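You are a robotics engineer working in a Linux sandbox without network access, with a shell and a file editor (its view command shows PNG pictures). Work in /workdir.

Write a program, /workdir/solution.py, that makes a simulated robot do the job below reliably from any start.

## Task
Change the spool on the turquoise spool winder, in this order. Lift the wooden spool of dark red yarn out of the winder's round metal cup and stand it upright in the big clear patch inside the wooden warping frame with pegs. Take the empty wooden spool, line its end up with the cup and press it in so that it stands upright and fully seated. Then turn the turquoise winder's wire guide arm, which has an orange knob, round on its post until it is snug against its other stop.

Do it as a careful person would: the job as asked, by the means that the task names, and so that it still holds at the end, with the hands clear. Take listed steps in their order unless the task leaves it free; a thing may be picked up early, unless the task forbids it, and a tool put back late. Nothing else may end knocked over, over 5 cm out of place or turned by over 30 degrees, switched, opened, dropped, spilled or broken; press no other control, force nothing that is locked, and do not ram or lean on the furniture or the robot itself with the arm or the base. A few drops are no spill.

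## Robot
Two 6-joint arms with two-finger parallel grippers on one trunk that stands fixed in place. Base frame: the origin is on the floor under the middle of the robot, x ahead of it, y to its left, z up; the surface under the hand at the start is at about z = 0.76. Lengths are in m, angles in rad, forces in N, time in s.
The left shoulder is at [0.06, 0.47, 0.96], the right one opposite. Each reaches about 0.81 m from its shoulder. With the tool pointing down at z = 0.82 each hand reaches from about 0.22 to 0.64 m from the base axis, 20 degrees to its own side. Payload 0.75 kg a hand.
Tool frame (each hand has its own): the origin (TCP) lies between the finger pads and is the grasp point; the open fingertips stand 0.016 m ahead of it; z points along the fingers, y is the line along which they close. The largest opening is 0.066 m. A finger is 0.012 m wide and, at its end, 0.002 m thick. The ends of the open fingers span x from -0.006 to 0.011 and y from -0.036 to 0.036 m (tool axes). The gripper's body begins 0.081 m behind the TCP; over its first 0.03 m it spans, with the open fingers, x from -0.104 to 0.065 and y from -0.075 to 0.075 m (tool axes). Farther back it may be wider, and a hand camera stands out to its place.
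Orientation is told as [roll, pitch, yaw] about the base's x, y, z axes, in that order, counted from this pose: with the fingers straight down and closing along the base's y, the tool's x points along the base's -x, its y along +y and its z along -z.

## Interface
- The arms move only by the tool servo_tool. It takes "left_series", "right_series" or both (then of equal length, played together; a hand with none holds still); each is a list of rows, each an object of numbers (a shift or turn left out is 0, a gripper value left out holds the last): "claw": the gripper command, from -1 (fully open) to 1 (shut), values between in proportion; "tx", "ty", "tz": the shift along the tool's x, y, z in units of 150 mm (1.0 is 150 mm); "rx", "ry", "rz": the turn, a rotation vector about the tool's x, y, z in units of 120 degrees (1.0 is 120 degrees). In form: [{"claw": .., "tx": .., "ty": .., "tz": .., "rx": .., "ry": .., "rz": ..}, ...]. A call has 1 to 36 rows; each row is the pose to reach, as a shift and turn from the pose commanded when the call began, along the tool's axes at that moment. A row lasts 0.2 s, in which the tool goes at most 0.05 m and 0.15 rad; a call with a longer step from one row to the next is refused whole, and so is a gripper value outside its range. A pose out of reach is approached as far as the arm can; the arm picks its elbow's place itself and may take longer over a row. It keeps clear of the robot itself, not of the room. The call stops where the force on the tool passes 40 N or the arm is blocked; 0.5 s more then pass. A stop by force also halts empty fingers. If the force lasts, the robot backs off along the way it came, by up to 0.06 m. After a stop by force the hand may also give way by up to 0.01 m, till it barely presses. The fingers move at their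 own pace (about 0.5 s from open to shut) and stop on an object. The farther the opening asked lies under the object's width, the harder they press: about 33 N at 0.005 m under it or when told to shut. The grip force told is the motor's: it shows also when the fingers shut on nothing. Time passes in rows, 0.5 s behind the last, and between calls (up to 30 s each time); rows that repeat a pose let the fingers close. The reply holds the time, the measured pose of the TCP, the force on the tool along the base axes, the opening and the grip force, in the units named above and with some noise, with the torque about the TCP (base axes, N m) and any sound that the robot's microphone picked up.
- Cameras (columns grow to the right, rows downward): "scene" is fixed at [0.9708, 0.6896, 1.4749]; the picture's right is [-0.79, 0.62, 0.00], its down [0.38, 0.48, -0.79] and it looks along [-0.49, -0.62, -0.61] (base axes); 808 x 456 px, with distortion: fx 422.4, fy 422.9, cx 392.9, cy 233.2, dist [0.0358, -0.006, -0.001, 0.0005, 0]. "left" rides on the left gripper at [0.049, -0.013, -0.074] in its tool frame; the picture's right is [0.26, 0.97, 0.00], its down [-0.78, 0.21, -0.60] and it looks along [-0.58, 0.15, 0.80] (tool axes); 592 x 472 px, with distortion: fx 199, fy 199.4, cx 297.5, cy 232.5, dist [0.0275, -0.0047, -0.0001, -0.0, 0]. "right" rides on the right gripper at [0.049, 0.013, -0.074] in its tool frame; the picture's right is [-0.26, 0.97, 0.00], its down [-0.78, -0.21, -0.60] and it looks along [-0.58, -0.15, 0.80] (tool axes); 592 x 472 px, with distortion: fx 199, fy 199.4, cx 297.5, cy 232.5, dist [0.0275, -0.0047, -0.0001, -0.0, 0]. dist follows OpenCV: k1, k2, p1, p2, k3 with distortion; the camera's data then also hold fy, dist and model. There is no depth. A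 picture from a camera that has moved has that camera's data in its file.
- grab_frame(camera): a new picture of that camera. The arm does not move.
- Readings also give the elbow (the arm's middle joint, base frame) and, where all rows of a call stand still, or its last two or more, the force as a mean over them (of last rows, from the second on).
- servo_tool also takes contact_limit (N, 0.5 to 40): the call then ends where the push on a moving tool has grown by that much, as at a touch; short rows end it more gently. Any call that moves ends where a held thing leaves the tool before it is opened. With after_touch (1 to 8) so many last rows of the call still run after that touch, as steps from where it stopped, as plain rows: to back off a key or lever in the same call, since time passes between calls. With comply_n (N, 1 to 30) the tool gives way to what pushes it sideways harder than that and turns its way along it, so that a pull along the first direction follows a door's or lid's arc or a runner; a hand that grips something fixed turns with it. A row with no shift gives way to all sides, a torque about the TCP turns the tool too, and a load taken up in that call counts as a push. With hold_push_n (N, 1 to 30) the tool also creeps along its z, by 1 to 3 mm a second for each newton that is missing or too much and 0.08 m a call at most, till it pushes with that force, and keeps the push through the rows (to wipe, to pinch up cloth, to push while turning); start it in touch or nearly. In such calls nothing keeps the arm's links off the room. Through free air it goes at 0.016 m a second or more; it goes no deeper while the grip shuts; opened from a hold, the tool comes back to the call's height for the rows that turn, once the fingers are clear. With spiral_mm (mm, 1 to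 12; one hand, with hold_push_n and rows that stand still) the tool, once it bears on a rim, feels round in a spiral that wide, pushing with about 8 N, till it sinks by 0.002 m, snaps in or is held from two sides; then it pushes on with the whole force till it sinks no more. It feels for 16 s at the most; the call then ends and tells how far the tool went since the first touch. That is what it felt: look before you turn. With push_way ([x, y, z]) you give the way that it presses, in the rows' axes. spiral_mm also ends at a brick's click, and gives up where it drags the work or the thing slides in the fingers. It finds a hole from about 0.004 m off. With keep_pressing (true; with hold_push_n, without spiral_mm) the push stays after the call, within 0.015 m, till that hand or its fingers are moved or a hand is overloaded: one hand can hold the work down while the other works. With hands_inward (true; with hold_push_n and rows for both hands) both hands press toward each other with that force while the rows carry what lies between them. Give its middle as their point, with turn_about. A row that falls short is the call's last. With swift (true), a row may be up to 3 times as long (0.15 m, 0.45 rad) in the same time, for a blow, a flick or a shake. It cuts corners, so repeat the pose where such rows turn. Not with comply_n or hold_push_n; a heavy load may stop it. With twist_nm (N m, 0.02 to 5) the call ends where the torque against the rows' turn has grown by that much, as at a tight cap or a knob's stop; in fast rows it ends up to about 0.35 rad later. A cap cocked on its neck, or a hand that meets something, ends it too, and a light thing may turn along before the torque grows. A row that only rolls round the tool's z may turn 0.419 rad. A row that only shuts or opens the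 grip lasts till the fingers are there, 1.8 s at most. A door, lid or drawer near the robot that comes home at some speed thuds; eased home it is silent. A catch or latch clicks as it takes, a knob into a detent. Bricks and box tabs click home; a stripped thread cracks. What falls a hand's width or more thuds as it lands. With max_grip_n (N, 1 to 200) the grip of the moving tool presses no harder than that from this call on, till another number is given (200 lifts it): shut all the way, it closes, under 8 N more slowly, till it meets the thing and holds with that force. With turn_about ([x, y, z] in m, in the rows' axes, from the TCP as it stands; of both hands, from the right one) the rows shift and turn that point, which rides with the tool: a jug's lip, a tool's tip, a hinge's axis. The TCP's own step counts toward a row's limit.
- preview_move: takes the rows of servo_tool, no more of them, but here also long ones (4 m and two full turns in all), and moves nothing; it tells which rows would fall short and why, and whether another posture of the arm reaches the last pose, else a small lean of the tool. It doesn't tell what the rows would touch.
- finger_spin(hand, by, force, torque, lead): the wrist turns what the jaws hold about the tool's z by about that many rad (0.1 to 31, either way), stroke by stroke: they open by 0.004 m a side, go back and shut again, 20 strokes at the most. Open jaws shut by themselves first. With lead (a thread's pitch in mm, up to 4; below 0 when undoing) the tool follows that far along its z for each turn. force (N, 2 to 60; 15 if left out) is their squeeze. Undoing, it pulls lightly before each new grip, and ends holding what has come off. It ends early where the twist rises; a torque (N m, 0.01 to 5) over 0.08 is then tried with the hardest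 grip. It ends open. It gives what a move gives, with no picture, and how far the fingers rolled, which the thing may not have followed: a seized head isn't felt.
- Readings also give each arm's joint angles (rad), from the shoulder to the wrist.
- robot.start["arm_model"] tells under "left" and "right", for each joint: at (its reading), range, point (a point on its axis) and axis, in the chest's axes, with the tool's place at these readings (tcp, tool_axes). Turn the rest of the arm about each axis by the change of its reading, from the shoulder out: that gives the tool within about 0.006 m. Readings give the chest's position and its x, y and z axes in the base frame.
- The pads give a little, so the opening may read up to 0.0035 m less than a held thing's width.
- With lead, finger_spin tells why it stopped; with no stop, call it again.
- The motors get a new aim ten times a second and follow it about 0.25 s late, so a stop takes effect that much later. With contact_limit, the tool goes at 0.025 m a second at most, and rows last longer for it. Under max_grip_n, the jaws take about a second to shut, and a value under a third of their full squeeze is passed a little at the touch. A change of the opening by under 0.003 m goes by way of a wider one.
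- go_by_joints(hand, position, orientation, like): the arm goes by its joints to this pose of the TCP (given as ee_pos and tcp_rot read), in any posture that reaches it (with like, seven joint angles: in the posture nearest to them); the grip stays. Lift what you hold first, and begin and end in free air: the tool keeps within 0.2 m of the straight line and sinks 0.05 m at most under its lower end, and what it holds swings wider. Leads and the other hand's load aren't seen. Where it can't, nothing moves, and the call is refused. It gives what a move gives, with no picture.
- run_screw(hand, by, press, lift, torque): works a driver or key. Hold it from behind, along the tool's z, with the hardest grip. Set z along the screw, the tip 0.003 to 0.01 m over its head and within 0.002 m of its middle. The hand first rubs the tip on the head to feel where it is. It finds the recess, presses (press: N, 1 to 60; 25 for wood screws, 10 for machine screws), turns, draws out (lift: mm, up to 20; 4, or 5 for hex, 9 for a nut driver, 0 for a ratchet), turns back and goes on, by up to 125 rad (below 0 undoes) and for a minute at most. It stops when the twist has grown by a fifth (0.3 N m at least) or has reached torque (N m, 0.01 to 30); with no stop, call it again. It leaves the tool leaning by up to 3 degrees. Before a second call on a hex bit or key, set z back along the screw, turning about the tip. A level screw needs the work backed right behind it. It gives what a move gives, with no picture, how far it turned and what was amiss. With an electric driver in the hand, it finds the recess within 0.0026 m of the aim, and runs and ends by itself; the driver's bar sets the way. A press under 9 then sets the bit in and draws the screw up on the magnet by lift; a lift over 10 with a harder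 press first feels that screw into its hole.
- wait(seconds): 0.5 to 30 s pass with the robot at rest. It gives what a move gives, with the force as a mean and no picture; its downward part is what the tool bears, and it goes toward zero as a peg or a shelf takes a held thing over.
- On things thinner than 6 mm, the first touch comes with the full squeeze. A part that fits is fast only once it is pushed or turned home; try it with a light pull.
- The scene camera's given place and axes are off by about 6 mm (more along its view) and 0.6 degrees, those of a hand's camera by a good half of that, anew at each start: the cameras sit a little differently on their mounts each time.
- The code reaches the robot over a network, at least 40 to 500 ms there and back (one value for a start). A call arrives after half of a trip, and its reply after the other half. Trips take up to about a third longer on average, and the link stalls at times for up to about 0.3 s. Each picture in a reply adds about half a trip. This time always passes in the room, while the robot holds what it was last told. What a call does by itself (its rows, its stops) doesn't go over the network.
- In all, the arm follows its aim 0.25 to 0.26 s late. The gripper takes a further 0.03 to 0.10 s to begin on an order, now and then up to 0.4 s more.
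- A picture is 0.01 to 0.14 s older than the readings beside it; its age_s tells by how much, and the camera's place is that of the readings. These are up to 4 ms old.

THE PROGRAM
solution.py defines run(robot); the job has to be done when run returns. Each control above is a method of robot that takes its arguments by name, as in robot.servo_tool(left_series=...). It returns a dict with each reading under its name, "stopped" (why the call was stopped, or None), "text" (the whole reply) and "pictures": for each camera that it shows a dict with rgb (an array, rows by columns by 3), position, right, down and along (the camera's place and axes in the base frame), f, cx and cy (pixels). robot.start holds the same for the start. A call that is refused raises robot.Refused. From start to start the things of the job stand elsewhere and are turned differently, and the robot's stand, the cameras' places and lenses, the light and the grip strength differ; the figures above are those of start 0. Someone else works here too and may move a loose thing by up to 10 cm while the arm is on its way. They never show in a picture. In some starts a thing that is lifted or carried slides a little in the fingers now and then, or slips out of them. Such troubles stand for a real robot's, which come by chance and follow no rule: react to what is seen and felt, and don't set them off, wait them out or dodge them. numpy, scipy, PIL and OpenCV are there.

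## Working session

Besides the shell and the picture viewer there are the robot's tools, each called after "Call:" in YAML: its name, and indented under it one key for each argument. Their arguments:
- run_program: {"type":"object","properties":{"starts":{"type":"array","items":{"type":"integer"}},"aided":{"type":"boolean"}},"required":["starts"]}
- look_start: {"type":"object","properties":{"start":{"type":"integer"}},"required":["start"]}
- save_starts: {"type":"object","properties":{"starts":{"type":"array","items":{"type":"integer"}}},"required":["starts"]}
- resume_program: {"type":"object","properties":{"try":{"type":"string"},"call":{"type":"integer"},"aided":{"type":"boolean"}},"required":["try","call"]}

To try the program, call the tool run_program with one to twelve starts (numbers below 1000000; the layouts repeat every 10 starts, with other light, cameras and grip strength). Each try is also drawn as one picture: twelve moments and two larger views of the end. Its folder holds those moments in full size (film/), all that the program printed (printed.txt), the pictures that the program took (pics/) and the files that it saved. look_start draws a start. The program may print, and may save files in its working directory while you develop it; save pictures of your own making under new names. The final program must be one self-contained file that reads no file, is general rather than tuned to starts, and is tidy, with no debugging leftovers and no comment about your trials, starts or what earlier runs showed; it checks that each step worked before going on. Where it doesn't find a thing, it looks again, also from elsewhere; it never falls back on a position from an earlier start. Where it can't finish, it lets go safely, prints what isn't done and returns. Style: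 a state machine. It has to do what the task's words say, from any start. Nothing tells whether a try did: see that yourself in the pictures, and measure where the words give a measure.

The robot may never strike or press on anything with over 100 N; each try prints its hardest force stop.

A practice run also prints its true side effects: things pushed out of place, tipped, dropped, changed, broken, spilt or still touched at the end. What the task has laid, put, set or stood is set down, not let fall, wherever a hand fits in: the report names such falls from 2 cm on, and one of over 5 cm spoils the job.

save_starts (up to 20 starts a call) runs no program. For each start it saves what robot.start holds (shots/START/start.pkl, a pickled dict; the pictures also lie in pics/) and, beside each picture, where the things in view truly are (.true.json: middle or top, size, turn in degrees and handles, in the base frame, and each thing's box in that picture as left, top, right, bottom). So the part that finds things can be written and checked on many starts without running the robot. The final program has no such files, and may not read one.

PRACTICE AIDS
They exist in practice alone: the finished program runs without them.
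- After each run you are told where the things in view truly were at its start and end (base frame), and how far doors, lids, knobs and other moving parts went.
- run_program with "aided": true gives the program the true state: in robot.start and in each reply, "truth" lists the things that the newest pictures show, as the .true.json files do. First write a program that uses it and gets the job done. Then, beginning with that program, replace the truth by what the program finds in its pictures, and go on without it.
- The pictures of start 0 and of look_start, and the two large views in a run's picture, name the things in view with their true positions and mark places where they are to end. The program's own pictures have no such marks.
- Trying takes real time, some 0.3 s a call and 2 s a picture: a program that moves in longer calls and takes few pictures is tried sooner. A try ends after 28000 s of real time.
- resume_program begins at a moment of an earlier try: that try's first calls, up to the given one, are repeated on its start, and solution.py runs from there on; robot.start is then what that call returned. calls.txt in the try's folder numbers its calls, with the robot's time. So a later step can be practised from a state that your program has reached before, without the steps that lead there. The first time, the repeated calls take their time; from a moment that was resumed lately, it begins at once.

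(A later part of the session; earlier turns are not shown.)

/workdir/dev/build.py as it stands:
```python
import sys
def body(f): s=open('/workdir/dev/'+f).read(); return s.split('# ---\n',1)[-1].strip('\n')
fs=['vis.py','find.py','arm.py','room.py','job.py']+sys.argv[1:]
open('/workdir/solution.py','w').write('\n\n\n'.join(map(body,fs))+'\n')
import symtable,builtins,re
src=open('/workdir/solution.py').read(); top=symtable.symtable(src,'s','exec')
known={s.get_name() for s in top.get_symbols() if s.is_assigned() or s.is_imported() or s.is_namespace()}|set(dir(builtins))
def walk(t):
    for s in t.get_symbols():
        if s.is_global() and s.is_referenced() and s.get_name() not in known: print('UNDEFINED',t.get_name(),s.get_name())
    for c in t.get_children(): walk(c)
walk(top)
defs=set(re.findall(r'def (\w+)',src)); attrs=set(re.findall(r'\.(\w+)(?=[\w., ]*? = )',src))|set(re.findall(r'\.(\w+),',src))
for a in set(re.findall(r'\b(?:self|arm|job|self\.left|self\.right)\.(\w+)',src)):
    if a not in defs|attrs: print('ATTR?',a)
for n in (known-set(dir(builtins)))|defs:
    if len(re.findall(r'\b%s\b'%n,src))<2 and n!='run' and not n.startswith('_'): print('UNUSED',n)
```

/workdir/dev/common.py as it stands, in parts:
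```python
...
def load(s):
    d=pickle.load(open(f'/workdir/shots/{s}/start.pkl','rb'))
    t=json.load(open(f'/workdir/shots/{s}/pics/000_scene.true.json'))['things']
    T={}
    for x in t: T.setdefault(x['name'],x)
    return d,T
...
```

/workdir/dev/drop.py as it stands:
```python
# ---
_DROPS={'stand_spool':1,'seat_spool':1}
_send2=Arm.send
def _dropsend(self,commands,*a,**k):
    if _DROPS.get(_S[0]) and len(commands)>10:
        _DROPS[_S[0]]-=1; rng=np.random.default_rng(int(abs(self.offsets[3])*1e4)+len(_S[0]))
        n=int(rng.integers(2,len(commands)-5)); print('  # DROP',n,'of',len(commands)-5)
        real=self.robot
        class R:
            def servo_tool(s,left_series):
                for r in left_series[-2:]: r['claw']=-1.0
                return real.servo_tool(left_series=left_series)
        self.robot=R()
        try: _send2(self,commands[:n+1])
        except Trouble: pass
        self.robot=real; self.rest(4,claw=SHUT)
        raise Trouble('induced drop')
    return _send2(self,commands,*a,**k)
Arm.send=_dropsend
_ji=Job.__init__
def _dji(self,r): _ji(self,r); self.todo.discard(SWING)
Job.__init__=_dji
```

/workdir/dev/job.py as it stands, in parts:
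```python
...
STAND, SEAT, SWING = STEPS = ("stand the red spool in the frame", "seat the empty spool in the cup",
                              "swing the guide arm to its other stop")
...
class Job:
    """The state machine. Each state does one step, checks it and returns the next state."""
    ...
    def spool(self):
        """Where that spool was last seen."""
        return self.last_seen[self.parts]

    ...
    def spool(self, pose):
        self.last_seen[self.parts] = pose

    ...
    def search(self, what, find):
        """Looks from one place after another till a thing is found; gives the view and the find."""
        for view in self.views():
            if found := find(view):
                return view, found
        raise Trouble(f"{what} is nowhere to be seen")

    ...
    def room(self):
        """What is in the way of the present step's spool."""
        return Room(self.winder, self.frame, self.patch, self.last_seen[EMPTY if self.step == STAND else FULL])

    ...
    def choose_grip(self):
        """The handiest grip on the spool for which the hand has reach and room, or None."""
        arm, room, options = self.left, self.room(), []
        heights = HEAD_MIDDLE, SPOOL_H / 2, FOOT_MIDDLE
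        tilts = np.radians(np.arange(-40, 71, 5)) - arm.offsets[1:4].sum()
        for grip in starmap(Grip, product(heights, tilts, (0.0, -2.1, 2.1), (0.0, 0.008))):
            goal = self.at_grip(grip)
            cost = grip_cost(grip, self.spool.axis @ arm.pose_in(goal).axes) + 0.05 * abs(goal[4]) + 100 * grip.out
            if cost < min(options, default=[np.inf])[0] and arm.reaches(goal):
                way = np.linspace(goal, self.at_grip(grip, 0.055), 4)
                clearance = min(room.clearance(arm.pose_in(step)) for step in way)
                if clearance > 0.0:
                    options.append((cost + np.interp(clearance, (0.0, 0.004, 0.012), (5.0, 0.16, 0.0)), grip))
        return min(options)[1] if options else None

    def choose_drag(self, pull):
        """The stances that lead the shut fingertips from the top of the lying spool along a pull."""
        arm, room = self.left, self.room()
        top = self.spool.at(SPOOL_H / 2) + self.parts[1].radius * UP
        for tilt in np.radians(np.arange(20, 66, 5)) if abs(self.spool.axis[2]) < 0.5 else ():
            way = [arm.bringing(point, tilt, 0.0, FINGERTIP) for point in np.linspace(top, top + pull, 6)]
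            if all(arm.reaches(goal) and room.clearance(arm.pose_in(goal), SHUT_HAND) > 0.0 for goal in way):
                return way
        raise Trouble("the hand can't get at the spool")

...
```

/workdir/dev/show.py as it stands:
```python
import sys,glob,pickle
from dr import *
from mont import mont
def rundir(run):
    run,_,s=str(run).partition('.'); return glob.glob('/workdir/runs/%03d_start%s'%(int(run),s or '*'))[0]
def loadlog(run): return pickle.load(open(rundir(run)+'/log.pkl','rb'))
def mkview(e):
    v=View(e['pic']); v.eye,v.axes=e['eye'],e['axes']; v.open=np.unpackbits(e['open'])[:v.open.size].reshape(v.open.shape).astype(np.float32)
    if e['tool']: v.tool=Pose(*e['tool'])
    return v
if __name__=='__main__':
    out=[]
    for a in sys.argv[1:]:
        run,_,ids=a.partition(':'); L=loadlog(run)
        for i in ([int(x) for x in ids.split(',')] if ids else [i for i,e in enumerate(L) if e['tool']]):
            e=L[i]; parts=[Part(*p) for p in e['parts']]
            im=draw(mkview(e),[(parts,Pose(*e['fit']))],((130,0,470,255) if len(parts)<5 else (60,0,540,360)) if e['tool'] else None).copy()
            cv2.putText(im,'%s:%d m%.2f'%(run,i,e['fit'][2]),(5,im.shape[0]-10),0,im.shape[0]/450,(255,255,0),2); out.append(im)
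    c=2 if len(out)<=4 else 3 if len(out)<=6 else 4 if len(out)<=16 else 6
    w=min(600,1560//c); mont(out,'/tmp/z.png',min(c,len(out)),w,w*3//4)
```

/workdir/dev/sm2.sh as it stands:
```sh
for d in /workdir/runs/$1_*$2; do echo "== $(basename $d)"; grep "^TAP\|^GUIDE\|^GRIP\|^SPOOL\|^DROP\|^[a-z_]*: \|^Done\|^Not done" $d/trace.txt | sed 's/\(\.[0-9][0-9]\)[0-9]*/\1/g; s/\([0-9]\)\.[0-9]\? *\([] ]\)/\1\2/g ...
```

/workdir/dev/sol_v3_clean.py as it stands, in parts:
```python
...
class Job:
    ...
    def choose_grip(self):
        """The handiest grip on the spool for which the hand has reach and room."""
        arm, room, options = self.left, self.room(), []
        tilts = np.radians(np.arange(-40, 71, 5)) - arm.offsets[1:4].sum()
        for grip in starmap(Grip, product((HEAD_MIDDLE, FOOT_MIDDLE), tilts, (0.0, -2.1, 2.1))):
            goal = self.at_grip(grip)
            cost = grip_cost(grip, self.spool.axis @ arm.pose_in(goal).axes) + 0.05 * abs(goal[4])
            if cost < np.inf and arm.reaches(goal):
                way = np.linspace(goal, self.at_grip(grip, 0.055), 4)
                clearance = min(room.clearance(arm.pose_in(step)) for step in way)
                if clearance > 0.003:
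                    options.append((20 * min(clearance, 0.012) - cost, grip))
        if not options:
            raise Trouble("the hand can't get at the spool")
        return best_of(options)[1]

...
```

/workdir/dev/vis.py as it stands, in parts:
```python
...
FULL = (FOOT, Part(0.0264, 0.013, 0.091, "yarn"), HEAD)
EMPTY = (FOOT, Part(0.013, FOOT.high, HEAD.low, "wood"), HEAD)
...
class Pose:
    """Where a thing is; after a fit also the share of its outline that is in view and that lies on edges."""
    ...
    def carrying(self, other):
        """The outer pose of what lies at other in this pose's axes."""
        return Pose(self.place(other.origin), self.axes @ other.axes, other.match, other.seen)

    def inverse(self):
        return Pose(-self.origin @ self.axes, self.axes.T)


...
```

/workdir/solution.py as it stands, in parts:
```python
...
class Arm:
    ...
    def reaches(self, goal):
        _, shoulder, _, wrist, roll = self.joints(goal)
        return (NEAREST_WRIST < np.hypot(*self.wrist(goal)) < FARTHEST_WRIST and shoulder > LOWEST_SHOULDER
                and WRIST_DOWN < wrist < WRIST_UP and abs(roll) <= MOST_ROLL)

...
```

```bash
cd /workdir/dev; export OMP_NUM_THREADS=1
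cat > mkinj.py <<'E'
import sys
from show import *
e=[e for e in loadlog(sys.argv[1]) if 'job' in e][int(sys.argv[2])]; d=e['job']
M=Pose(*e['tool']).inverse().carrying(Pose(e['eye'],e['axes'].T))
P=lambda v:'Pose(%r,np.array(%r))'%(np.array(v['origin']).tolist(),v['axes'].tolist())
open('inj.py','w').write('''# ---
def _survey(self):
    self.winder,self.frame,self.patch=%s,%s,np.array(%r)
    self.last_seen={FULL:%s,EMPTY:%s}; self.left.offsets=np.array(%r); self.left.mount=%s
    self.todo-=set(STEPS[:STEPS.index(%r)]); self.todo.discard(SWING)
    return self.regroup
Job.survey=_survey
'''%(P(d['winder']),P(d['frame']),d['patch'].tolist(),P(d['seen']['yarn']),P(d['seen']['wood']),d['offsets'].tolist(),P(vars(M)),d['step']))
E
python3 mkinj.py 27.310 0; python3 build.py dbg.py inj.py
```

```text
ATTR? _goal
```

Call:
resume_program:
  try: "026_start310"
  call: 27
  aided: true

```text
start 310: the program ran to its end; ended at 639 s after 198 calls; force stops 1, the hardest at 40 N; side effects: none; picture: runs/028_start310/film.png
truly, at the start (base frame, m): full spool middle [0.48, -0.08, 0.887], turned -90.0 degrees; space inside the warping board top [0.75, 0.32, 0.76], turned -90.0 degrees; empty spool middle [0.391, 0.205, 0.811], turned -180.0 degrees; spool winder chuck top [0.48, -0.08, 0.836], turned -90.0 degrees; spool winder guide arm middle [0.455, -0.185, 0.89], turned to 0.0 degrees (shut 0.0, open 75.0); counter zero key middle [0.37, -0.055, 0.824], slid to -0.0 (shut 0.0, open 0.002); spool winder run key middle [0.37, -0.12, 0.824], slid to -0.0 (shut 0.0, open 0.002); spool winder middle [0.44, -0.05, 0.808], turned -90.0 degrees; spool winder chuck middle [0.48, -0.08, 0.835], turned to -0.0 degrees (shut 0.0, open 360.0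)
truly, at the end (base frame, m): full spool middle [0.76, 0.321, 0.812], turned 131.0 degrees; space inside the warping board top [0.75, 0.32, 0.76], turned -90.0 degrees; empty spool middle [0.477, -0.081, 0.887], turned 160.0 degrees; spool winder chuck top [0.478, -0.079, 0.836], turned -89.0 degrees; spool winder guide arm middle [0.455, -0.184, 0.89], turned to 0.0 degrees (shut 0.0, open 75.0); spool winder cord middle [0.479, -0.357, 0.769]
truly, parts that move: spool winder guide arm turns from 0 (shut) to 75 (open) degrees: 0 at the start, 0 to 0.2 on the way, 0 at the end; counter zero key slides from 0 (shut) to 2 (open) mm: -0 at the start, -0 to -0 on the way, -0 at the end; spool winder run key slides from 0 (shut) to 2 (open) mm: -0 at the start, -0 to -0 on the way, -0 at the end; spool winder chuck turns from 0 (shut) to 360 (open) degrees: -0 at the start, -0 to 5.7 on the way, 5.7 at the end; spool winder chuck turns from 0 (shut) to 360 (open) degrees: 5.7 at the start, 5.7 to 5.7 on the way, 5.7 at the end; spool winder chuck turns from 0 (shut) to 360 (open) degrees: 5.7 at the start, -5.8 to 5.7 on the way, -5.3 at the end
take_spool: the spool isn't where it was
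drag_spool: the spool doesn't come along
drag_spool: the spool isn't where it was
rest_spool: stopped in row 6 (left hand): the force on the tool passed its limit at 40 N (the readings are from after the stop); the commanded pose is now the measured one
rest_spool: stopped in row 9 (left hand): the held thing left the tool; the commanded pose is now the measured one
Done.
```

```bash
cd /workdir/dev; grep -v "^fit" /workdir/runs/028*/trace.txt | sed 's/ e\[.*//; s/\([0-9]\)\.[0-9]\? *\([] ]\)/\1\2/g; s/ cpu.*//; s/{.stops so far[^}]*}//; s/^l //; s/ t[0-9]* / /' | grep -v "STATE \(regroup\|next\|check\)" | awk '/STATE stand_spool/{exit} {print}' | cut -c1-110 | head -110
```

```text
go [430 -7 1037 30 0] miss [2 0 8] F [-13 18 -8] w65.9/0 f[577 19 816]/68
STATE take_spool
SPOOL [573 7 817] lean 67 to 91 m0.67
GRIP none
STATE drag_spool
go [574 20 893 35 -0] miss [1 0 0] F [-13 12 -4] w0.0/24 f[577 19 816]/68
go [578 16 860 35 -0] miss [0 -1 1] F [0 -1 -2] w0.0/23 f[577 19 816]/68
go [574 118 835 35 0] miss [0 0 -1] F [-4 2 -3] w0.0/23 f[596 56 858]/131
go [575 117 903 35 0] miss [0 -0 -2] F [10 -8 1] w0.0/23 f[596 56 858]/131
go [503 171 955 29 0] miss [1 1 -4] F [13 -9 0] w65.9/0 f[596 56 858]/131
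go [521 115 1008 30 0] miss [-2 2 5] F [-10 9 -3] w65.9/0 f[596 56 858]/131
STATE take_spool
SPOOL [594 42 859] lean 49 to -34 m0.72
GRIP foot r-172 slant -89 gap 1
go [548 82 877 38 -171] miss [0 -1 1] F [9 -8 0] w65.9/0 f[596 56 858]/131
go [564 71 828 38 -172] miss [1 0 4] F [-6 6 -2] w65.7/0 f[596 55 858]/130
go [564 71 828 38 -172] miss [2 0 4] F [5 -2 0] w65.9/0 f[585 38 844]/106
go [564 71 827 38 -172] miss [2 0 4] F [2 2 0] w65.9/0 f[585 38 844]/106
go [564 71 828 38 -172] miss [2 0 4] F [-12 10 0] w65.9/0 f[585 38 844]/105
go [565 70 826 38 -172] miss [2 -0 3] F [-5 5 -1] w65.7/0 f[585 37 844]/105
go [565 70 826 38 -172] miss [3 -0 3] F [-6 6 0] w65.7/0 f[585 37 844]/105
take_spool: the spool isn't where it was
rest [565 69 827 38 -172] F [-8 7 0] w65.9/0 f[585 37 844]/105
go [565 69 897 38 -172] miss [-0 -0 -0] F [11 -8 1] w65.9/0 f[578 25 821]/75
go [523 110 994 29 -0] miss [-2 0 -6] F [-5 4 -6] w65.9/0 f[578 25 821]/75
STATE take_spool
SPOOL [576 12 819] lean 75 to 91 m0.77
GRIP none
STATE drag_spool
go [575 25 888 34 0] miss [-1 0 -7] F [14 -14 1] w0.0/26 f[578 25 821]/75
go [577 25 858 34 0] miss [-0 0 -5] F [10 -8 -3] w0.0/26 f[578 25 821]/75
go [576 25 860 34 0] miss [-1 1 -3] F [11 -9 -1] w0.0/26 f[578 25 821]/75
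go [577 26 860 34 0] miss [-1 1 -3] F [-8 8 -4] w0.0/26 f[578 25 821]/75
go [578 25 863 35 0] miss [-0 0 -0] F [9 -6 0] w0.0/26 f[578 25 821]/75
go [573 130 839 34 0] miss [0 1 -2] F [3 0 -1] w0.0/26 f[572 78 876]/171
go [574 129 907 34 0] miss [0 -1 -1] F [7 -5 0] w0.0/26 f[572 78 876]/171
go [500 181 956 29 0] miss [0 0 -7] F [13 -7 1] w65.9/0 f[578 16 812]/66
drag_spool: the spool doesn't come along
rest [499 182 957 29 0] F [5 -3 2] w65.9/0 f[578 16 812]/66
go [500 181 1029 29 0] miss [0 -1 2] F [0 0 2] w65.9/0 f[578 16 812]/66
go [509 76 958 30 0] miss [-3 2 4] F [-5 5 0] w65.9/0 f[578 16 812]/66
STATE take_spool
SPOOL [577 3 810] lean 65 to 91 m0.63
GRIP none
STATE drag_spool
go [577 14 882 39 -0] miss [-0 -0 -3] F [-1 1 -4] w0.0/26 f[578 16 812]/66
go [574 15 850 39 0] miss [-1 0 -4] F [20 -19 -1] w0.0/26 f[578 16 812]/66
go [576 13 856 40 -0] miss [-0 -1 1] F [-10 9 -2] w0.0/26 f[578 16 812]/66
go [572 113 833 40 -0] miss [0 0 0] F [0 0 -2] w0.0/26 f[579 30 789]/90
go [570 112 902 40 0] miss [-2 -0 -0] F [13 -10 0] w0.0/26 f[579 30 789]/90
go [502 165 950 29 0] miss [1 -1 -4] F [12 -7 -3] w65.9/0 f[579 30 789]/90
go [501 165 953 29 0] miss [-0 -0 -2] F [11 -9 1] w65.9/0 f[579 30 789]/90
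go [516 72 961 30 0] miss [-1 -1 7] F [-14 11 -4] w65.9/0 f[579 30 789]/90
STATE take_spool
SPOOL [575 18 791] lean 90 to 89 m0.52
GRIP none
STATE drag_spool
go [572 29 861 34 0] miss [-3 -0 -5] F [-10 8 -1] w0.0/26 f[579 30 789]/90
drag_spool: the spool isn't where it was
rest [573 30 862 34 0] F [13 -10 2] w65.7/0 f[579 30 789]/90
go [570 30 932 34 0] miss [-1 -1 0] F [2 -1 -3] w65.7/0 f[579 30 789]/90
go [508 90 946 29 0] miss [0 1 -8] F [16 -12 1] w65.7/0 f[579 30 789]/90
STATE take_spool
SPOOL [576 18 790] lean 90 to 89 m0.51
GRIP none
STATE drag_spool
go [576 30 867 35 0] miss [-0 1 2] F [1 0 0] w0.0/26 f[579 30 789]/90
go [579 29 831 34 0] miss [-0 0 -0] F [15 -13 0] w0.0/26 f[579 30 789]/90
go [581 130 822 36 0] miss [3 -6 12] F [16 -12 3] w0.0/25 f[575 94 789]/90
go [581 130 892 36 0] miss [-0 -0 0] F [-7 6 -2] w0.0/26 f[575 94 789]/90
go [504 186 948 29 0] miss [0 -1 -6] F [15 -8 0] w65.7/0 f[575 94 789]/90
go [499 149 957 30 0] miss [-1 0 2] F [-8 7 -1] w65.7/0 f[575 94 789]/90
STATE take_spool
SPOOL [571 84 792] lean 86 to -89 m0.70
GRIP foot r-112 slant -108 gap 2
go [533 148 832 38 -112] miss [1 -0 -1] F [7 -3 1] w65.7/0 f[575 94 789]/90
go [564 138 787 38 -113] miss [0 0 1] F [9 -3 -1] w65.7/0 f[575 94 789]/90
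go [562 139 787 37 -112] miss [-0 -0 -0] F [4 -2 -4] w65.7/0 f[575 94 789]/90
rest [563 140 789 37 -112] F [4 -1 0] w56.5/32 f[575 95 789]/90
HOLD [0 0 7] tilt -112 side -1 m0.59
go [558 142 807 36 -110] miss [-4 2 -16] F [2 -1 -11] w56.5/33 f[572 97 798]/79
HOLD [-1 -1 23] tilt -115 side 1 m0.57
STATE rest_spool
HOLD [3 0 8] tilt 57 side 0 m0.80
go [551 148 847 31 -110] miss [136 -277 -71] F [4 -4 2] w56.5/33 stopped in row 6 (left hand): the force on th
rest_spool: stopped in row 6 (left hand): the force on the tool passed its limit at 40 N (the readings are fro
STATE rest_spool
HOLD [3 0 9] tilt 35 side -2 m0.82
go [551 148 1015 32 -110] miss [173 -289 93] F [5 -3 5] w0.0/22 stopped in row 9 (left hand): the held thing l
rest_spool: stopped in row 9 (left hand): the held thing left the tool; the commanded pose is now the measured
go [495 159 963 29 0] miss [-0 -0 -1] F [4 -4 -1] w65.9/0  f[483 169 789]/90
go [416 220 949 29 0] miss [1 0 -5] F [11 -7 1] w65.9/0  f[483 169 789]/90
STATE take_spool
SPOOL [483 158 790] lean 90 to 89 m0.81
GRIP head t-7 r-116 slant 90 gap 4
go [488 220 840 -7 -115] miss [0 -1 -2] F [5 -4 -2] w65.9/0  f[483 169 789]/90
go [482 219 784 -7 -115] miss [-1 -1 -3] F [-8 3 -2] w65.9/0  f[483 169 789]/90
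go [485 219 786 -6 -115] miss [1 -1 -1] F [8 -4 -1] w65.9/0  f[483 169 789]/90
go [483 220 785 -7 -115] miss [-1 0 -2] F [-3 2 -4] w65.9/0  f[483 169 789]/90
go [484 220 787 -7 -115] miss [0 -0 -1] F [3 -3 -1] w65.9/0  f[483 169 789]/90
rest [484 220 787 -7 -115] F [0 0 0] w54.6/33  f[483 169 789]/90
HOLD [1 0 -1] tilt 89 side -1 m0.83
go [483 221 816 -7 -115] miss [-1 0 -4] F [14 -9 -2] w54.6/33  f[481 169 818]/90
HOLD [1 0 -1] tilt 89 side -1 m0.80
STATE rest_spool
HOLD [1 0 -1] tilt 89 side -1 m0.78
go [485 324 911 86 3] miss [1 -0 -0] F [2 -2 -4] w53.1/28  f[488 345 866]/10
HOLD [5 0 -7] tilt 78 side 0 m0.69
STATE rest_spool
HOLD [6 0 -7] tilt 78 side 0 m0.71
```

```bash
cd /workdir/dev; export OMP_NUM_THREADS=1; cat > m4.py <<'E'
import glob,re,numpy as np,json,os
E={0:(391,205),1:(319,220),2:(319,213),3:(385,160),4:(390,313),5:(506,367),6:(428,179),7:(387,219),8:(374,156),9:(289,230)}
n=0
for d in sorted(glob.glob('/workdir/runs/*')):
    if not os.path.exists(d+'/trace.txt'): continue
    t=open(d+'/trace.txt').read(); s=int(d.split('start')[1])%10
    cut=re.search(r'DROP|STATE seat_spool',t); t=t[:cut.start()] if cut else t
    p=np.array([m.split() for m in re.findall(r' e\[([^\]]*)\]/0',t)],float)
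    if len(p):
        n+=1; dev=np.linalg.norm(p[:,:2]-E[s],axis=1)
        if dev.max()>8: print(d[-12:],E[s],p[np.argmax(dev>8)],p[-1])
print(n); print(sorted(set(x.split('/')[-1][:3] for x in glob.glob('/workdir/runs/*'))), len(glob.glob('/workdir/runs/*')))
E
python3 m4.py; ls /workdir/shots/200/pics; python3 -c "
import json
for c in ('scene',):
    for t in json.load(open('/workdir/shots/200/pics/000_%s.true.json'%c)): print(str(t)[:260])
" 2>&1 | head -20
```

```text
000_left.json
000_left.png
000_left.true.json
000_right.json
000_right.png
000_right.true.json
000_scene.json
000_scene.png
000_scene.true.json
time_s
thingsTraceback (most recent call last):
  File "/workdir/dev/m4.py", line 8, in <module>
    p=np.array([m.split() for m in re.findall(r' e\[([^\]]*)\]/0',t)],float)
ValueError: could not convert string to float: '0.391,'
```

```bash
cd /workdir/dev; export OMP_NUM_THREADS=1; sed -i "s/ e\\\\\[(\[^\\\\\]\]\*)/ e\\\\[([-0-9 ]*)/" m4.py; grep findall m4.py; python3 m4.py
```

```text
    p=np.array([m.split() for m in re.findall(r' e\[([-0-9 ]*)\]/0',t)],float)
s/006_start0 (391, 205) [481. -81. 887.] [481. -81. 887.]
s/011_start7 (387, 219) [470. 184. 811.] [470. 185. 843.]
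/012_start11 (319, 220) [334. 164. 811.] [336. 164. 844.]
s/012_start8 (374, 156) [307. 120. 811.] [304. 117. 811.]
/013_start16 (428, 179) [487. 166. 811.] [487. 166. 844.]
58
['002', '003', '004', '005', '006', '007', '008', '009', '010', '011', '012', '013', '014', '015', '016', '017', '018', '020', '021', '022', '023', '024', '025', '026', '027', '028'] 86
```

```bash
cd /workdir/dev; export OMP_NUM_THREADS=1
python3 - <<'E'
def sub(f,a,b):
    s=open(f).read(); assert s.count(a)==1,(f,a,s.count(a)); open(f,'w').write(s.replace(a,b))
sub('job.py','''                if clearance > 0.0:
                    options.append((cost + np.interp(clearance, (0.0, 0.004, 0.012), (5.0, 0.16, 0.0)), grip))''','''                if clearance > 0.003:
                    options.append((cost + 20 * max(0.012 - clearance, 0.0), grip))''')
sub('drop.py','rng.integers(2,len(commands)-5)','rng.integers(5,min(13,len(commands)-5))')
E
python3 build.py dbg.py drop.py
```

```text
ATTR? _goal
```

Call:
run_program:
  starts: [40,47,48,50,53,56]
  aided: true

```text
start 40: the program ran to its end; ended at 889 s after 190 calls; force stops 0; side effects: spool on the floor; picture: runs/029_start40/film.png
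truly, at the start (base frame, m): full spool middle [0.48, -0.08, 0.887], turned -90.0 degrees; space inside the warping board top [0.75, 0.32, 0.76], turned -90.0 degrees; empty spool middle [0.391, 0.205, 0.811], turned -180.0 degrees; spool winder chuck top [0.48, -0.08, 0.836], turned -90.0 degrees; spool winder guide arm middle [0.455, -0.185, 0.89], turned to 0.0 degrees (shut 0.0, open 75.0); spool winder run key middle [0.37, -0.12, 0.824], slid to -0.0 (shut 0.0, open 0.002); counter zero key middle [0.37, -0.055, 0.824], slid to -0.0 (shut 0.0, open 0.002); spool winder chuck middle [0.48, -0.08, 0.835], turned to -0.0 degrees (shut 0.0, open 360.0); spool winder middle [0.44, -0.05, 0.808], turned -90.0 degrees; spool winder cord middle [0.479, -0.358, 0.769]; taut yarn hank middle [0.626, 0.2, 0.813], turned -90.0 degrees
truly, at the end (base frame, m): full spool middle [0.76, 0.324, 0.812], turned 116.0 degrees; spool winder chuck top [0.48, -0.08, 0.836], turned -90.0 degrees; spool winder guide arm middle [0.455, -0.185, 0.89], turned to 0.0 degrees (shut 0.0, open 75.0); spool winder cord middle [0.479, -0.358, 0.769]
truly, parts that move: spool winder guide arm turns from 0 (shut) to 75 (open) degrees: 0 at the start, 0 to 0 on the way, 0 at the end; spool winder run key slides from 0 (shut) to 2 (open) mm: -0 at the start, -0 to -0 on the way, -0 at the end; counter zero key slides from 0 (shut) to 2 (open) mm: -0 at the start, -0 to -0 on the way, -0 at the end; spool winder chuck turns from 0 (shut) to 360 (open) degrees: -0 at the start, -0 to 3 on the way, 3 at the end
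stand_spool: induced drop
seat_spool: induced drop
check_spool: the spool is nowhere to be seen
check_spool: the spool is nowhere to be seen
check_spool: the spool is nowhere to be seen
check_spool: the spool is nowhere to be seen
Not done: seat the empty spool in the cup

start 47: the program ran to its end; ended at 387 s after 161 calls; force stops 0; side effects: none; picture: runs/029_start47/film.png
truly, at the start (base frame, m): full spool middle [0.43, -0.13, 0.887], turned -90.0 degrees; space inside the warping board top [0.7, 0.27, 0.76], turned -90.0 degrees; empty spool middle [0.387, 0.219, 0.811], turned -34.0 degrees; spool winder chuck top [0.43, -0.13, 0.836], turned -90.0 degrees; spool winder guide arm middle [0.405, -0.235, 0.89], turned to 0.0 degrees (shut 0.0, open 75.0); counter zero key middle [0.32, -0.105, 0.824], slid to -0.0 (shut 0.0, open 0.002); spool winder run key middle [0.32, -0.17, 0.824], slid to -0.0 (shut 0.0, open 0.002); spool winder chuck middle [0.43, -0.13, 0.835], turned to -0.0 degrees (shut 0.0, open 360.0); spool winder middle [0.39, -0.1, 0.808], turned -90.0 degrees; taut yarn hank middle [0.576, 0.15, 0.813], turned -90.0 degrees
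truly, at the end (base frame, m): full spool middle [0.712, 0.269, 0.812], turned 177.0 degrees; space inside the warping board top [0.7, 0.27, 0.76], turned -90.0 degrees; empty spool middle [0.429, -0.131, 0.887], turned -54.0 degrees; spool winder chuck top [0.43, -0.13, 0.836], turned -90.0 degrees; spool winder guide arm middle [0.405, -0.235, 0.89], turned to 0.0 degrees (shut 0.0, open 75.0); spool winder cord middle [0.429, -0.408, 0.769]; spool winder plug middle [0.573, -0.47, 0.78], turned -88.0 degrees; spool winder run key middle [0.32, -0.17, 0.824], slid to -0.0 (shut 0.0, open 0.002)
truly, parts that move: spool winder guide arm turns from 0 (shut) to 75 (open) degrees: 0 at the start, 0 to 0 on the way, 0 at the end; counter zero key slides from 0 (shut) to 2 (open) mm: -0 at the start, -0 to -0 on the way, -0 at the end; spool winder run key slides from 0 (shut) to 2 (open) mm: -0 at the start, -0 to -0 on the way, -0 at the end; spool winder chuck turns from 0 (shut) to 360 (open) degrees: -0 at the start, -0 to 3 on the way, 1.8 at the end
stand_spool: induced drop
seat_spool: induced drop
Done.

start 48: the program ran to its end; ended at 526 s after 211 calls; force stops 0; side effects: full spool was dropped, not set down; spool was dropped, not set down; picture: runs/029_start48/film.png
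truly, at the start (base frame, m): full spool middle [0.43, -0.13, 0.887], turned -90.0 degrees; space inside the warping board top [0.7, 0.27, 0.76], turned -90.0 degrees; empty spool middle [0.374, 0.156, 0.811], turned 177.0 degrees; spool winder chuck top [0.43, -0.13, 0.836], turned -90.0 degrees; spool winder guide arm middle [0.405, -0.235, 0.89], turned to 0.0 degrees (shut 0.0, open 75.0); counter zero key middle [0.32, -0.105, 0.824], slid to -0.0 (shut 0.0, open 0.002); spool winder run key middle [0.32, -0.17, 0.824], slid to -0.0 (shut 0.0, open 0.002); spool winder chuck middle [0.43, -0.13, 0.835], turned to -0.0 degrees (shut 0.0, open 360.0); spool winder middle [0.39, -0.1, 0.808], turned -90.0 degrees; taut yarn hank middle [0.576, 0.15, 0.813], turned -90.0 degrees
truly, at the end (base frame, m): full spool middle [0.711, 0.272, 0.812], turned -178.0 degrees; empty spool middle [0.431, -0.129, 0.887], turned 5.0 degrees; spool winder chuck top [0.43, -0.13, 0.836], turned -90.0 degrees; spool winder guide arm middle [0.405, -0.235, 0.89], turned to 0.0 degrees (shut 0.0, open 75.0); spool winder cord middle [0.429, -0.408, 0.769]; spool winder plug middle [0.573, -0.47, 0.78], turned -88.0 degrees; spool winder run key middle [0.32, -0.17, 0.824], slid to -0.0 (shut 0.0, open 0.002)
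truly, parts that move: spool winder guide arm turns from 0 (shut) to 75 (open) degrees: 0 at the start, 0 to 0 on the way, 0 at the end; counter zero key slides from 0 (shut) to 2 (open) mm: -0 at the start, -0 to -0 on the way, -0 at the end; spool winder run key slides from 0 (shut) to 2 (open) mm: -0 at the start, -0 to -0 on the way, -0 at the end; spool winder chuck turns from 0 (shut) to 360 (open) degrees: -0 at the start, -0 to 1.5 on the way, 1.4 at the end
stand_spool: induced drop
seat_spool: induced drop
rest_spool: stopped in row 9 (left hand): the held thing left the tool; the commanded pose is now the measured one
Done.

start 50: the program ran to its end; ended at 110 s after 41 calls; force stops 0; side effects: full spool tipped; full spool was dropped, not set down; full spool was not pressed home; picture: runs/029_start50/film.png
truly, at the start (base frame, m): full spool middle [0.48, -0.08, 0.887], turned -90.0 degrees; space inside the warping board top [0.75, 0.32, 0.76], turned -90.0 degrees; empty spool middle [0.391, 0.205, 0.811], turned -180.0 degrees; spool winder chuck top [0.48, -0.08, 0.836], turned -90.0 degrees; spool winder guide arm middle [0.455, -0.185, 0.89], turned to 0.0 degrees (shut 0.0, open 75.0); spool winder run key middle [0.37, -0.12, 0.824], slid to -0.0 (shut 0.0, open 0.002); counter zero key middle [0.37, -0.055, 0.824], slid to -0.0 (shut 0.0, open 0.002); spool winder chuck middle [0.48, -0.08, 0.835], turned to -0.0 degrees (shut 0.0, open 360.0); spool winder middle [0.44, -0.05, 0.808], turned -90.0 degrees; spool winder cord middle [0.479, -0.358, 0.769]
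truly, at the end (base frame, m): full spool middle [0.579, -0.097, 0.808], turned -174.0 degrees; space inside the warping board top [0.75, 0.32, 0.76], turned -90.0 degrees; empty spool middle [0.391, 0.205, 0.811], turned -180.0 degrees; spool winder chuck top [0.48, -0.08, 0.836], turned -90.0 degrees; spool winder guide arm middle [0.455, -0.185, 0.89], turned to 0.0 degrees (shut 0.0, open 75.0); spool winder cord middle [0.479, -0.358, 0.769]
truly, parts that move: spool winder guide arm turns from 0 (shut) to 75 (open) degrees: 0 at the start, 0 to 0 on the way, 0 at the end; spool winder run key slides from 0 (shut) to 2 (open) mm: -0 at the start, -0 to -0 on the way, -0 at the end; counter zero key slides from 0 (shut) to 2 (open) mm: -0 at the start, -0 to -0 on the way, -0 at the end; spool winder chuck turns from 0 (shut) to 360 (open) degrees: -0 at the start, -5.5 to 1 on the way, -5.5 at the end
stand_spool: induced drop
drag_spool: the hand can't get at the spool
drag_spool: the hand can't get at the spool
drag_spool: the hand can't get at the spool
drag_spool: the hand can't get at the spool
Not done: stand the red spool in the frame; seat the empty spool in the cup

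start 53: the program ran to its end; ended at 474 s after 190 calls; force stops 0; side effects: none; picture: runs/029_start53/film.png
truly, at the start (base frame, m): full spool middle [0.43, -0.08, 0.887], turned -90.0 degrees; space inside the warping board top [0.7, 0.32, 0.76], turned -90.0 degrees; empty spool middle [0.385, 0.16, 0.811], turned 101.0 degrees; spool winder chuck top [0.43, -0.08, 0.836], turned -90.0 degrees; spool winder guide arm middle [0.405, -0.185, 0.89], turned to 0.0 degrees (shut 0.0, open 75.0); spool winder run key middle [0.32, -0.12, 0.824], slid to -0.0 (shut 0.0, open 0.002); counter zero key middle [0.32, -0.055, 0.824], slid to -0.0 (shut 0.0, open 0.002); spool winder chuck middle [0.43, -0.08, 0.835], turned to -0.0 degrees (shut 0.0, open 360.0); spool winder middle [0.39, -0.05, 0.808], turned -90.0 degrees; spool winder cord middle [0.429, -0.358, 0.769]; taut yarn hank middle [0.576, 0.2, 0.813], turned -90.0 degrees
truly, at the end (base frame, m): full spool middle [0.711, 0.321, 0.812], turned -92.0 degrees; empty spool middle [0.431, -0.08, 0.887], turned -51.0 degrees; spool winder chuck top [0.43, -0.08, 0.836], turned -90.0 degrees; spool winder guide arm middle [0.405, -0.185, 0.89], turned to 0.0 degrees (shut 0.0, open 75.0); spool winder cord middle [0.429, -0.358, 0.769]; spool winder plug middle [0.573, -0.42, 0.78], turned -88.0 degrees
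truly, parts that move: spool winder guide arm turns from 0 (shut) to 75 (open) degrees: 0 at the start, 0 to 0 on the way, 0 at the end; spool winder run key slides from 0 (shut) to 2 (open) mm: -0 at the start, -0 to -0 on the way, -0 at the end; counter zero key slides from 0 (shut) to 2 (open) mm: -0 at the start, -0 to -0 on the way, -0 at the end; spool winder chuck turns from 0 (shut) to 360 (open) degrees: -0 at the start, -5.2 to 0.5 on the way, -4.2 at the end
stand_spool: induced drop
seat_spool: induced drop
Done.

start 56: the program ran to its end; ended at 385 s after 152 calls; force stops 0; side effects: none; picture: runs/029_start56/film.png
truly, at the start (base frame, m): full spool middle [0.48, -0.08, 0.887], turned -90.0 degrees; space inside the warping board top [0.75, 0.32, 0.76], turned -90.0 degrees; empty spool middle [0.428, 0.179, 0.811], turned -137.0 degrees; spool winder chuck top [0.48, -0.08, 0.836], turned -90.0 degrees; spool winder guide arm middle [0.455, -0.185, 0.89], turned to 0.0 degrees (shut 0.0, open 75.0); counter zero key middle [0.37, -0.055, 0.824], slid to -0.0 (shut 0.0, open 0.002); spool winder run key middle [0.37, -0.12, 0.824], slid to -0.0 (shut 0.0, open 0.002); spool winder middle [0.44, -0.05, 0.808], turned -90.0 degrees; spool winder chuck middle [0.48, -0.08, 0.835], turned to -0.0 degrees (shut 0.0, open 360.0)
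truly, at the end (base frame, m): full spool middle [0.759, 0.322, 0.812], turned -171.0 degrees; empty spool middle [0.482, -0.081, 0.887], turned -164.0 degrees; spool winder chuck top [0.48, -0.08, 0.836], turned -90.0 degrees; spool winder guide arm middle [0.455, -0.185, 0.89], turned to 0.0 degrees (shut 0.0, open 75.0); spool winder cord middle [0.479, -0.358, 0.769]
truly, parts that move: spool winder guide arm turns from 0 (shut) to 75 (open) degrees: 0 at the start, 0 to 0 on the way, 0 at the end; counter zero key slides from 0 (shut) to 2 (open) mm: -0 at the start, -0 to -0 on the way, -0 at the end; spool winder run key slides from 0 (shut) to 2 (open) mm: -0 at the start, -0 to -0 on the way, -0 at the end; spool winder chuck turns from 0 (shut) to 360 (open) degrees: -0 at the start, -1.1 to 0.9 on the way, -1.1 at the end
stand_spool: induced drop
seat_spool: induced drop
Done.
```

```bash
cd /workdir/dev; sh sm2.sh 029; grep -h "left the tool" /workdir/runs/*/printed.txt | cut -c1-40 | sort | uniq -c; grep -l "left the tool" /workdir/runs/*/printed.txt | tr '\n' ' '
```

```text
== 029_start40
SPOOL [477 -90 887] lean 1 to 122 m0.82;GRIP head t48 r9 slant 49 gap 61;DROP 6 of 22;stand_spool: induced drop;SPOOL [527 255 790] lean 90 to -94 m0.88;GRIP head t-2 r70 slant 93 gap 13;TAP [494 335 764] gap 32;SPOOL [490 337 811] lean 0 to 179 m0.83;GRIP head t48 r7 slant 50 gap 51;TAP [765 306 765] gap 1;SPOOL [391 198 811] lean 0 to -50 m0.90;GRIP head t48 r7 slant 50 gap 50;DROP 5 of 18;seat_spool: induced drop;check_spool: the spool is nowhere to be seen;check_spool: the spool is nowhere to be seen;check_spool: the spool is nowhere to be seen;check_spool: the spool is nowhere to be seen;Not done: seat the empty spool in the cup;
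== 029_start47
SPOOL [432 -125 886] lean 1 to 124 m0.84;GRIP head t51 r-2 slant 49 gap 62;DROP 10 of 22;stand_spool: induced drop;SPOOL [449 139 789] lean 90 to 89 m0.75;GRIP foot t1 r46 slant -91 gap 12;TAP [435 385 787] gap 13;SPOOL [392 408 787] lean 90 to 161 m0.91;GRIP head t21 r-171 slant 70 gap 13;TAP [427 395 759] gap 52;SPOOL [422 395 809] lean 0 to -114 m0.80;GRIP head t51 r-1 slant 50 gap 71;TAP [711 274 759] gap 1;SPOOL [384 224 810] lean 0 to -44 m1.00;GRIP head t51 r-1 slant 50 gap 43;DROP 8 of 20;seat_spool: induced drop;SPOOL [395 153 810] lean 0 to -59 m0.99;GRIP head t51 r-1 slant 50 gap 56;TAP [433 -128 836] gap 61;Done.;
== 029_start48
SPOOL [436 -134 887] lean 1 to 128 m0.82;GRIP head t47 r3 slant 49 gap 61;DROP 12 of 22;stand_spool: induced drop;SPOOL [486 232 787] lean 89 to -106 m0.82;GRIP head t-8 r72 slant 89 gap 10;TAP [404 303 789] gap 12;SPOOL [357 312 787] lean 90 to 173 m0.91;GRIP head t7 r158 slant 81 gap 13;TAP [444 307 760] gap 34;SPOOL [438 312 809] lean 0 to -32 m0.86;GRIP head t47 r2 slant 50 gap 73;TAP [721 263 760] gap 6;SPOOL [382 153 810] lean 0 to -59 m0.99;GRIP head t47 r2 slant 50 gap 43;DROP 7 of 18;seat_spool: induced drop;SPOOL [456 135 787] lean 90 to 6 m0.99;GRIP foot t-3 r-48 slant 88 gap 14;rest_spool: stopped in row 9 (left hand): the held thing lef;SPOOL [406 135 810] lean 180 to 110 m0.99;GRIP head t67 r1 slant -110 gap 15;TAP [418 177 790] gap 7;SPOOL [385 222 788] lean 90 to 148 m1.00;GRIP head t27 r-172 slant 60 gap 14;TAP [419 358 759] gap 69;SPOOL [416 361 809] lean 0 to -21 m1.00;GRIP head t47 r1 slant 50 gap 76;TAP [437 -136 836] gap 58;Done.;
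== 029_start50
SPOOL [477 -91 886] lean 1 to 126 m0.83;GRIP head t48 r9 slant 49 gap 61;DROP 7 of 22;stand_spool: induced drop;SPOOL [572 -106 810] lean 117 to -89 m0.65;GRIP none;drag_spool: the hand can't get at the spool;SPOOL [571 -105 813] lean 62 to 93 m0.66;GRIP none;drag_spool: the hand can't get at the spool;SPOOL [571 -105 813] lean 62 to 93 m0.66;GRIP none;drag_spool: the hand can't get at the spool;SPOOL [571 -105 813] lean 62 to 93 m0.66;GRIP none;drag_spool: the hand can't get at the spool;Not done: stand the red spool in the frame; seat the empty s;
== 029_start53
SPOOL [420 -80 887] lean 1 to 120 m0.83;GRIP head t53 r3 slant 49 gap 62;DROP 8 of 21;stand_spool: induced drop;SPOOL [476 191 810] lean 180 to 90 m0.95;GRIP foot t53 r172 slant 130 gap 13;TAP [371 380 787] gap 5;SPOOL [417 364 787] lean 90 to -24 m0.87;GRIP head t3 r10 slant 90 gap 14;TAP [331 390 782] gap 9;SPOOL [377 373 786] lean 90 to -21 m0.86;GRIP head t-7 r6 slant 80 gap 9;TAP [443 308 760] gap 27;SPOOL [437 313 808] lean 1 to -56 m0.81;GRIP head t53 r3 slant 51 gap 63;TAP [702 318 759] gap 1;SPOOL [373 160 809] lean 1 to -62 m1.00;GRIP head t53 r3 slant 50 gap 27;DROP 7 of 15;seat_spool: induced drop;SPOOL [388 235 788] lean 90 to 87 m0.95;GRIP head t13 r-113 slant 85 gap 11;TAP [459 252 760] gap 30;SPOOL [454 257 809] lean 0 to -54 m0.96;GRIP head t53 r3 slant 50 gap 56;TAP [421 -82 837] gap 60;Done.;
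== 029_start56
SPOOL [475 -84 886] lean 1 to 119 m0.80;GRIP head t50 r0 slant 49 gap 62;DROP 10 of 22;stand_spool: induced drop;SPOOL [501 157 788] lean 90 to 87 m0.72;GRIP none;SPOOL [509 224 788] lean 90 to 89 m0.89;GRIP head t15 r-113 slant 84 gap 8;TAP [495 335 760] gap 43;SPOOL [489 336 810] lean 0 to -72 m0.86;GRIP head t50 r-0 slant 50 gap 67;TAP [758 315 762] gap 1;SPOOL [421 176 810] lean 0 to -54 m1.00;GRIP head t50 r-0 slant 50 gap 45;DROP 10 of 17;seat_spool: induced drop;SPOOL [496 188 788] lean 91 to 80 m0.99;GRIP head t5 r-109 slant 88 gap 12;TAP [495 335 760] gap 36;SPOOL [489 337 810] lean 0 to -35 m0.95;GRIP head t50 r-1 slant 50 gap 77;TAP [477 -87 837] gap 59;Done.;
      1 rest_spool: stopped in row 10 (left hand
      1 rest_spool: stopped in row 8 (left hand)
      2 rest_spool: stopped in row 9 (left hand)
      1 stand_spool: stopped in row 8 (left hand
      2 stand_spool: stopped in row 9 (left hand
/workdir/runs/013_start21/printed.txt /workdir/runs/020_start35/printed.txt /workdir/runs/021_start38/printed.txt /workdir/runs/022_start44/printed.txt /workdir/runs/026_start310/printed.txt /workdir/runs/028_start310/printed.txt /workdir/runs/029_start48/printed.txt 
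```

```bash
cd /workdir/dev; export OMP_NUM_THREADS=1
python3 - <<'E'
def sub(f,a,b):
    s=open(f).read(); assert s.count(a)==1,(f,a,s.count(a)); open(f,'w').write(s.replace(a,b))
sub('job.py','''        arm, room = self.left, self.room()
        top = ''','''        arm, room, lying = self.left, self.room(), abs(self.spool.axis[2]) < 0.5
        top = ''')
sub('job.py','np.radians(np.arange(20, 66, 5)) if abs(self.spool.axis[2]) < 0.5 else ():','np.radians(np.arange(20, 66, 5)):')
sub('job.py','if all(arm.reaches(goal) and room','if lying and all(arm.reaches(goal) and room')
E
python3 build.py; cp ../solution.py sol_v6_clean.py; for f in vis find arm room job; do cp $f.py ${f}_v6.py; done; awk 'length>120' ../solution.py; wc -l ../solution.py; grep -n "print\|open(\|truth\|pickle\|import " ../solution.py; grep -n "#" ../solution.py | cut -c1-135; sed -n '/def choose_grip/,/def gripping/p;/def take_spool/,/def rest_spool/p' ../solution.py
```

```text
1320 ../solution.py
6:from collections import Counter, namedtuple
7:from itertools import product, starmap
9:import cv2
10:import numpy as np
11:from scipy.optimize import least_squares
12:from scipy.spatial.transform import Rotation as Rot
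1300:                print(f"{state.__name__}: {trouble}")
1317:            print(f"{state.__name__}: {trouble}")
1320:    print("Not done: " + "; ".join(sorted(job.todo, key=STEPS.index)) if job.todo else "Done.")
17:# Things are modelled as groups of parallel cylinders, each in the thing's own axes.
25:# The winder's origin is the middle of its cup's floor.
36:# The warping frame's origin is its middle on the table.
42:# Outline of a finger's end in tool axes, y counted from its pad: near edge, tip, far edge.
49:# How far a fit may shift and turn a thing, along and about the base axes.
499:# A stance is a hand's place, its tilt from straight down away from the shoulder, and its roll, all as read.
500:# It needs five joints only: waist, shoulder, elbow, wrist and roll. The forearm stays untwisted.
762:# Blocks that stand in the way, each as middle x, y, half widths x, y and top, in the axes of their thing.
765:WINDER_BLOCKS = [(-0.04, 0.03, 0.11, 0.15, -0.013),  # housing
766:                 (0.0, 0.0, 0.033, 0.033, CUP.high),  # cup
767:                 (0.0, 0.116, 0.024, 0.024, 0.02),  # dome on the plate
768:                 (-0.06, 0.045, 0.008, 0.008, 0.02),  # switch
769:                 (-0.01, -0.105, 0.05, 0.012, KNOB.high)]  # post and guide arm
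775:# Boxes that make up the hand behind its fingers, as half sizes and middle in tool axes.
776:HAND_BOXES = (((0.045, 0.075, 0.015), (0.02, 0.0, -0.096)),  # body
777:              ((0.03, 0.025, 0.027), (-0.074, 0.0, -0.108)),  # bracket
778:              ((0.01, 0.023, 0.005), (0.049, 0.0, -0.076)),  # camera
779:              ((0.03, 0.03, 0.06), (0.0, 0.0, -0.18)))  # wrist
825:# Where a hand goes to look at the winder: how far short of the cup and over it, and its tilt and roll in degrees.
829:# Places on the table where the left hand can take a spool at any tilt.
833:# A grip is a height on the spool, the hand's tilt and roll, and how far out towards the fingertips the spool sits.
869:        self.guide, self.swing = None, 0.0  # the winder as the right arm finds it, and its guide arm's angle
872:        self.hold = None  # the held spool's pose in the left tool's axes
873:        self.ends_known = SURE_OF_ENDS  # how clearly the last looks have told the spool's head from its foot
889:    # Looking around
983:    # Handling a spool
1079:    # States
    def choose_grip(self):
        """The handiest grip on the spool for which the hand has reach and room, or None."""
        arm, room, options = self.left, self.room(), []
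        heights = HEAD_MIDDLE, SPOOL_H / 2, FOOT_MIDDLE
        tilts = np.radians(np.arange(-40, 71, 5)) - arm.offsets[1:4].sum()
        for grip in starmap(Grip, product(heights, tilts, (0.0, -2.1, 2.1), (0.0, 0.008))):
            goal = self.at_grip(grip)
            cost = grip_cost(grip, self.spool.axis @ arm.pose_in(goal).axes) + 0.05 * abs(goal[4]) + 100 * grip.out
            if cost < min(options, default=[np.inf])[0] and arm.reaches(goal):
                way = np.linspace(goal, self.at_grip(grip, 0.055), 4)
                clearance = min(room.clearance(arm.pose_in(step)) for step in way)
                if clearance > 0.003:
                    options.append((cost + 20 * max(0.012 - clearance, 0.0), grip))
        return min(options)[1] if options else None

    def choose_drag(self, pull):
        """The stances that lead the shut fingertips from the top of the lying spool along a pull."""
        arm, room, lying = self.left, self.room(), abs(self.spool.axis[2]) < 0.5
        top = self.spool.at(SPOOL_H / 2) + self.parts[1].radius * UP
        for tilt in np.radians(np.arange(20, 66, 5)):
            way = [arm.bringing(point, tilt, 0.0, FINGERTIP) for point in np.linspace(top, top + pull, 6)]
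            if lying and all(arm.reaches(goal) and room.clearance(arm.pose_in(goal), SHUT_HAND) > 0.0 for goal in way):
                return way
        raise Trouble("the hand can't get at the spool")

    def gripping(self):
    def take_spool(self):
        """Grips the spool, looking again on the way to it, and lifts it."""
        arm, grip = self.left, self.choose_grip()
        if grip is None:
            return self.drag_spool
        arm.travel(arm.reachable(self.at_grip(grip, 0.055)), arm.stance[2])
        self.look_again(0.015)
        arm.settle(self.at_grip(grip), 0.003)
        self.look_again(0.008)
        if np.linalg.norm((self.at_grip(grip) - arm.stance)[:3]) > 0.002:
            arm.settle(self.at_grip(grip))
        self.hold = arm.pose.inverse().carrying(self.spool)
        arm.rest(4, claw=SHUT)
        self.check_hold()
        arm.go(arm.stance + stance(0.034 * UP), pace=0.006)
        self.check_hold()
        if abs(slant_of(self.hold.axis) - HANDY_SLANT) > np.radians(8):
            return self.rest_spool
        return self.stand_spool if self.step == STAND else self.seat_spool

    def drag_spool(self):
        """Draws a spool that the fingers can't get round out along its axis, by pressing their tips on it."""
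        arm, pull = self.left, 0.11 * self.spool.axis * [1, 1, 0]
        pull *= np.sign(pull @ (HANDY_SPOTS.mean(0) - self.spool.at(SPOOL_H / 2)))
        arm.travel(arm.reachable(self.choose_drag(pull)[0] + stance(0.04 * UP)), arm.stance[2], claw=SHUT)
        self.look_again(0.015)
        start, way = self.spool, self.choose_drag(pull)
        arm.settle(way[0] + stance(0.008 * UP), 0.002)
        arm.go(*(goal - stance(0.015 * UP) for goal in way), pace=0.008, free=False)
        arm.rise()
        self.spool = self.inspect(start.shifted(pull)) or start.shifted(pull)
        if np.linalg.norm(self.spool.at(SPOOL_H / 2) - start.at(SPOOL_H / 2)) < 0.02:
            raise Trouble("the spool doesn't come along")
        return self.check_spool

    def rest_spool(self):
```

Call:
run_program:
  starts: [400]

```text
start 400: the program ran to its end; ended at 214 s after 94 calls; force stops 0; side effects: none; picture: runs/030_start400/film.png
truly, at the start (base frame, m): full spool middle [0.48, -0.08, 0.887], turned -90.0 degrees; space inside the warping board top [0.75, 0.32, 0.76], turned -90.0 degrees; empty spool middle [0.391, 0.205, 0.811], turned -180.0 degrees; spool winder chuck top [0.48, -0.08, 0.836], turned -90.0 degrees; spool winder guide arm middle [0.455, -0.185, 0.89], turned to 0.0 degrees (shut 0.0, open 75.0); spool winder run key middle [0.37, -0.12, 0.824], slid to -0.0 (shut 0.0, open 0.002); counter zero key middle [0.37, -0.055, 0.824], slid to -0.0 (shut 0.0, open 0.002); spool winder chuck middle [0.48, -0.08, 0.835], turned to -0.0 degrees (shut 0.0, open 360.0); spool winder middle [0.44, -0.05, 0.808], turned -90.0 degrees; spool winder cord middle [0.479, -0.358, 0.769]
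truly, at the end (base frame, m): full spool middle [0.76, 0.321, 0.812], turned -50.0 degrees; empty spool middle [0.481, -0.079, 0.887], turned 164.0 degrees; spool winder chuck top [0.48, -0.08, 0.836], turned -90.0 degrees; spool winder guide arm middle [0.437, -0.161, 0.89], turned to 75.0 degrees (shut 0.0, open 75.0); spool winder cord middle [0.479, -0.358, 0.769]
truly, parts that move: spool winder guide arm turns from 0 (shut) to 75 (open) degrees: 0 at the start, 0 to 75 on the way, 75 at the end; spool winder run key slides from 0 (shut) to 2 (open) mm: -0 at the start, -0 to -0 on the way, -0 at the end; counter zero key slides from 0 (shut) to 2 (open) mm: -0 at the start, -0 to -0 on the way, -0 at the end; spool winder chuck turns from 0 (shut) to 360 (open) degrees: -0 at the start, -0 to 4 on the way, 3.9 at the end
Done.
```

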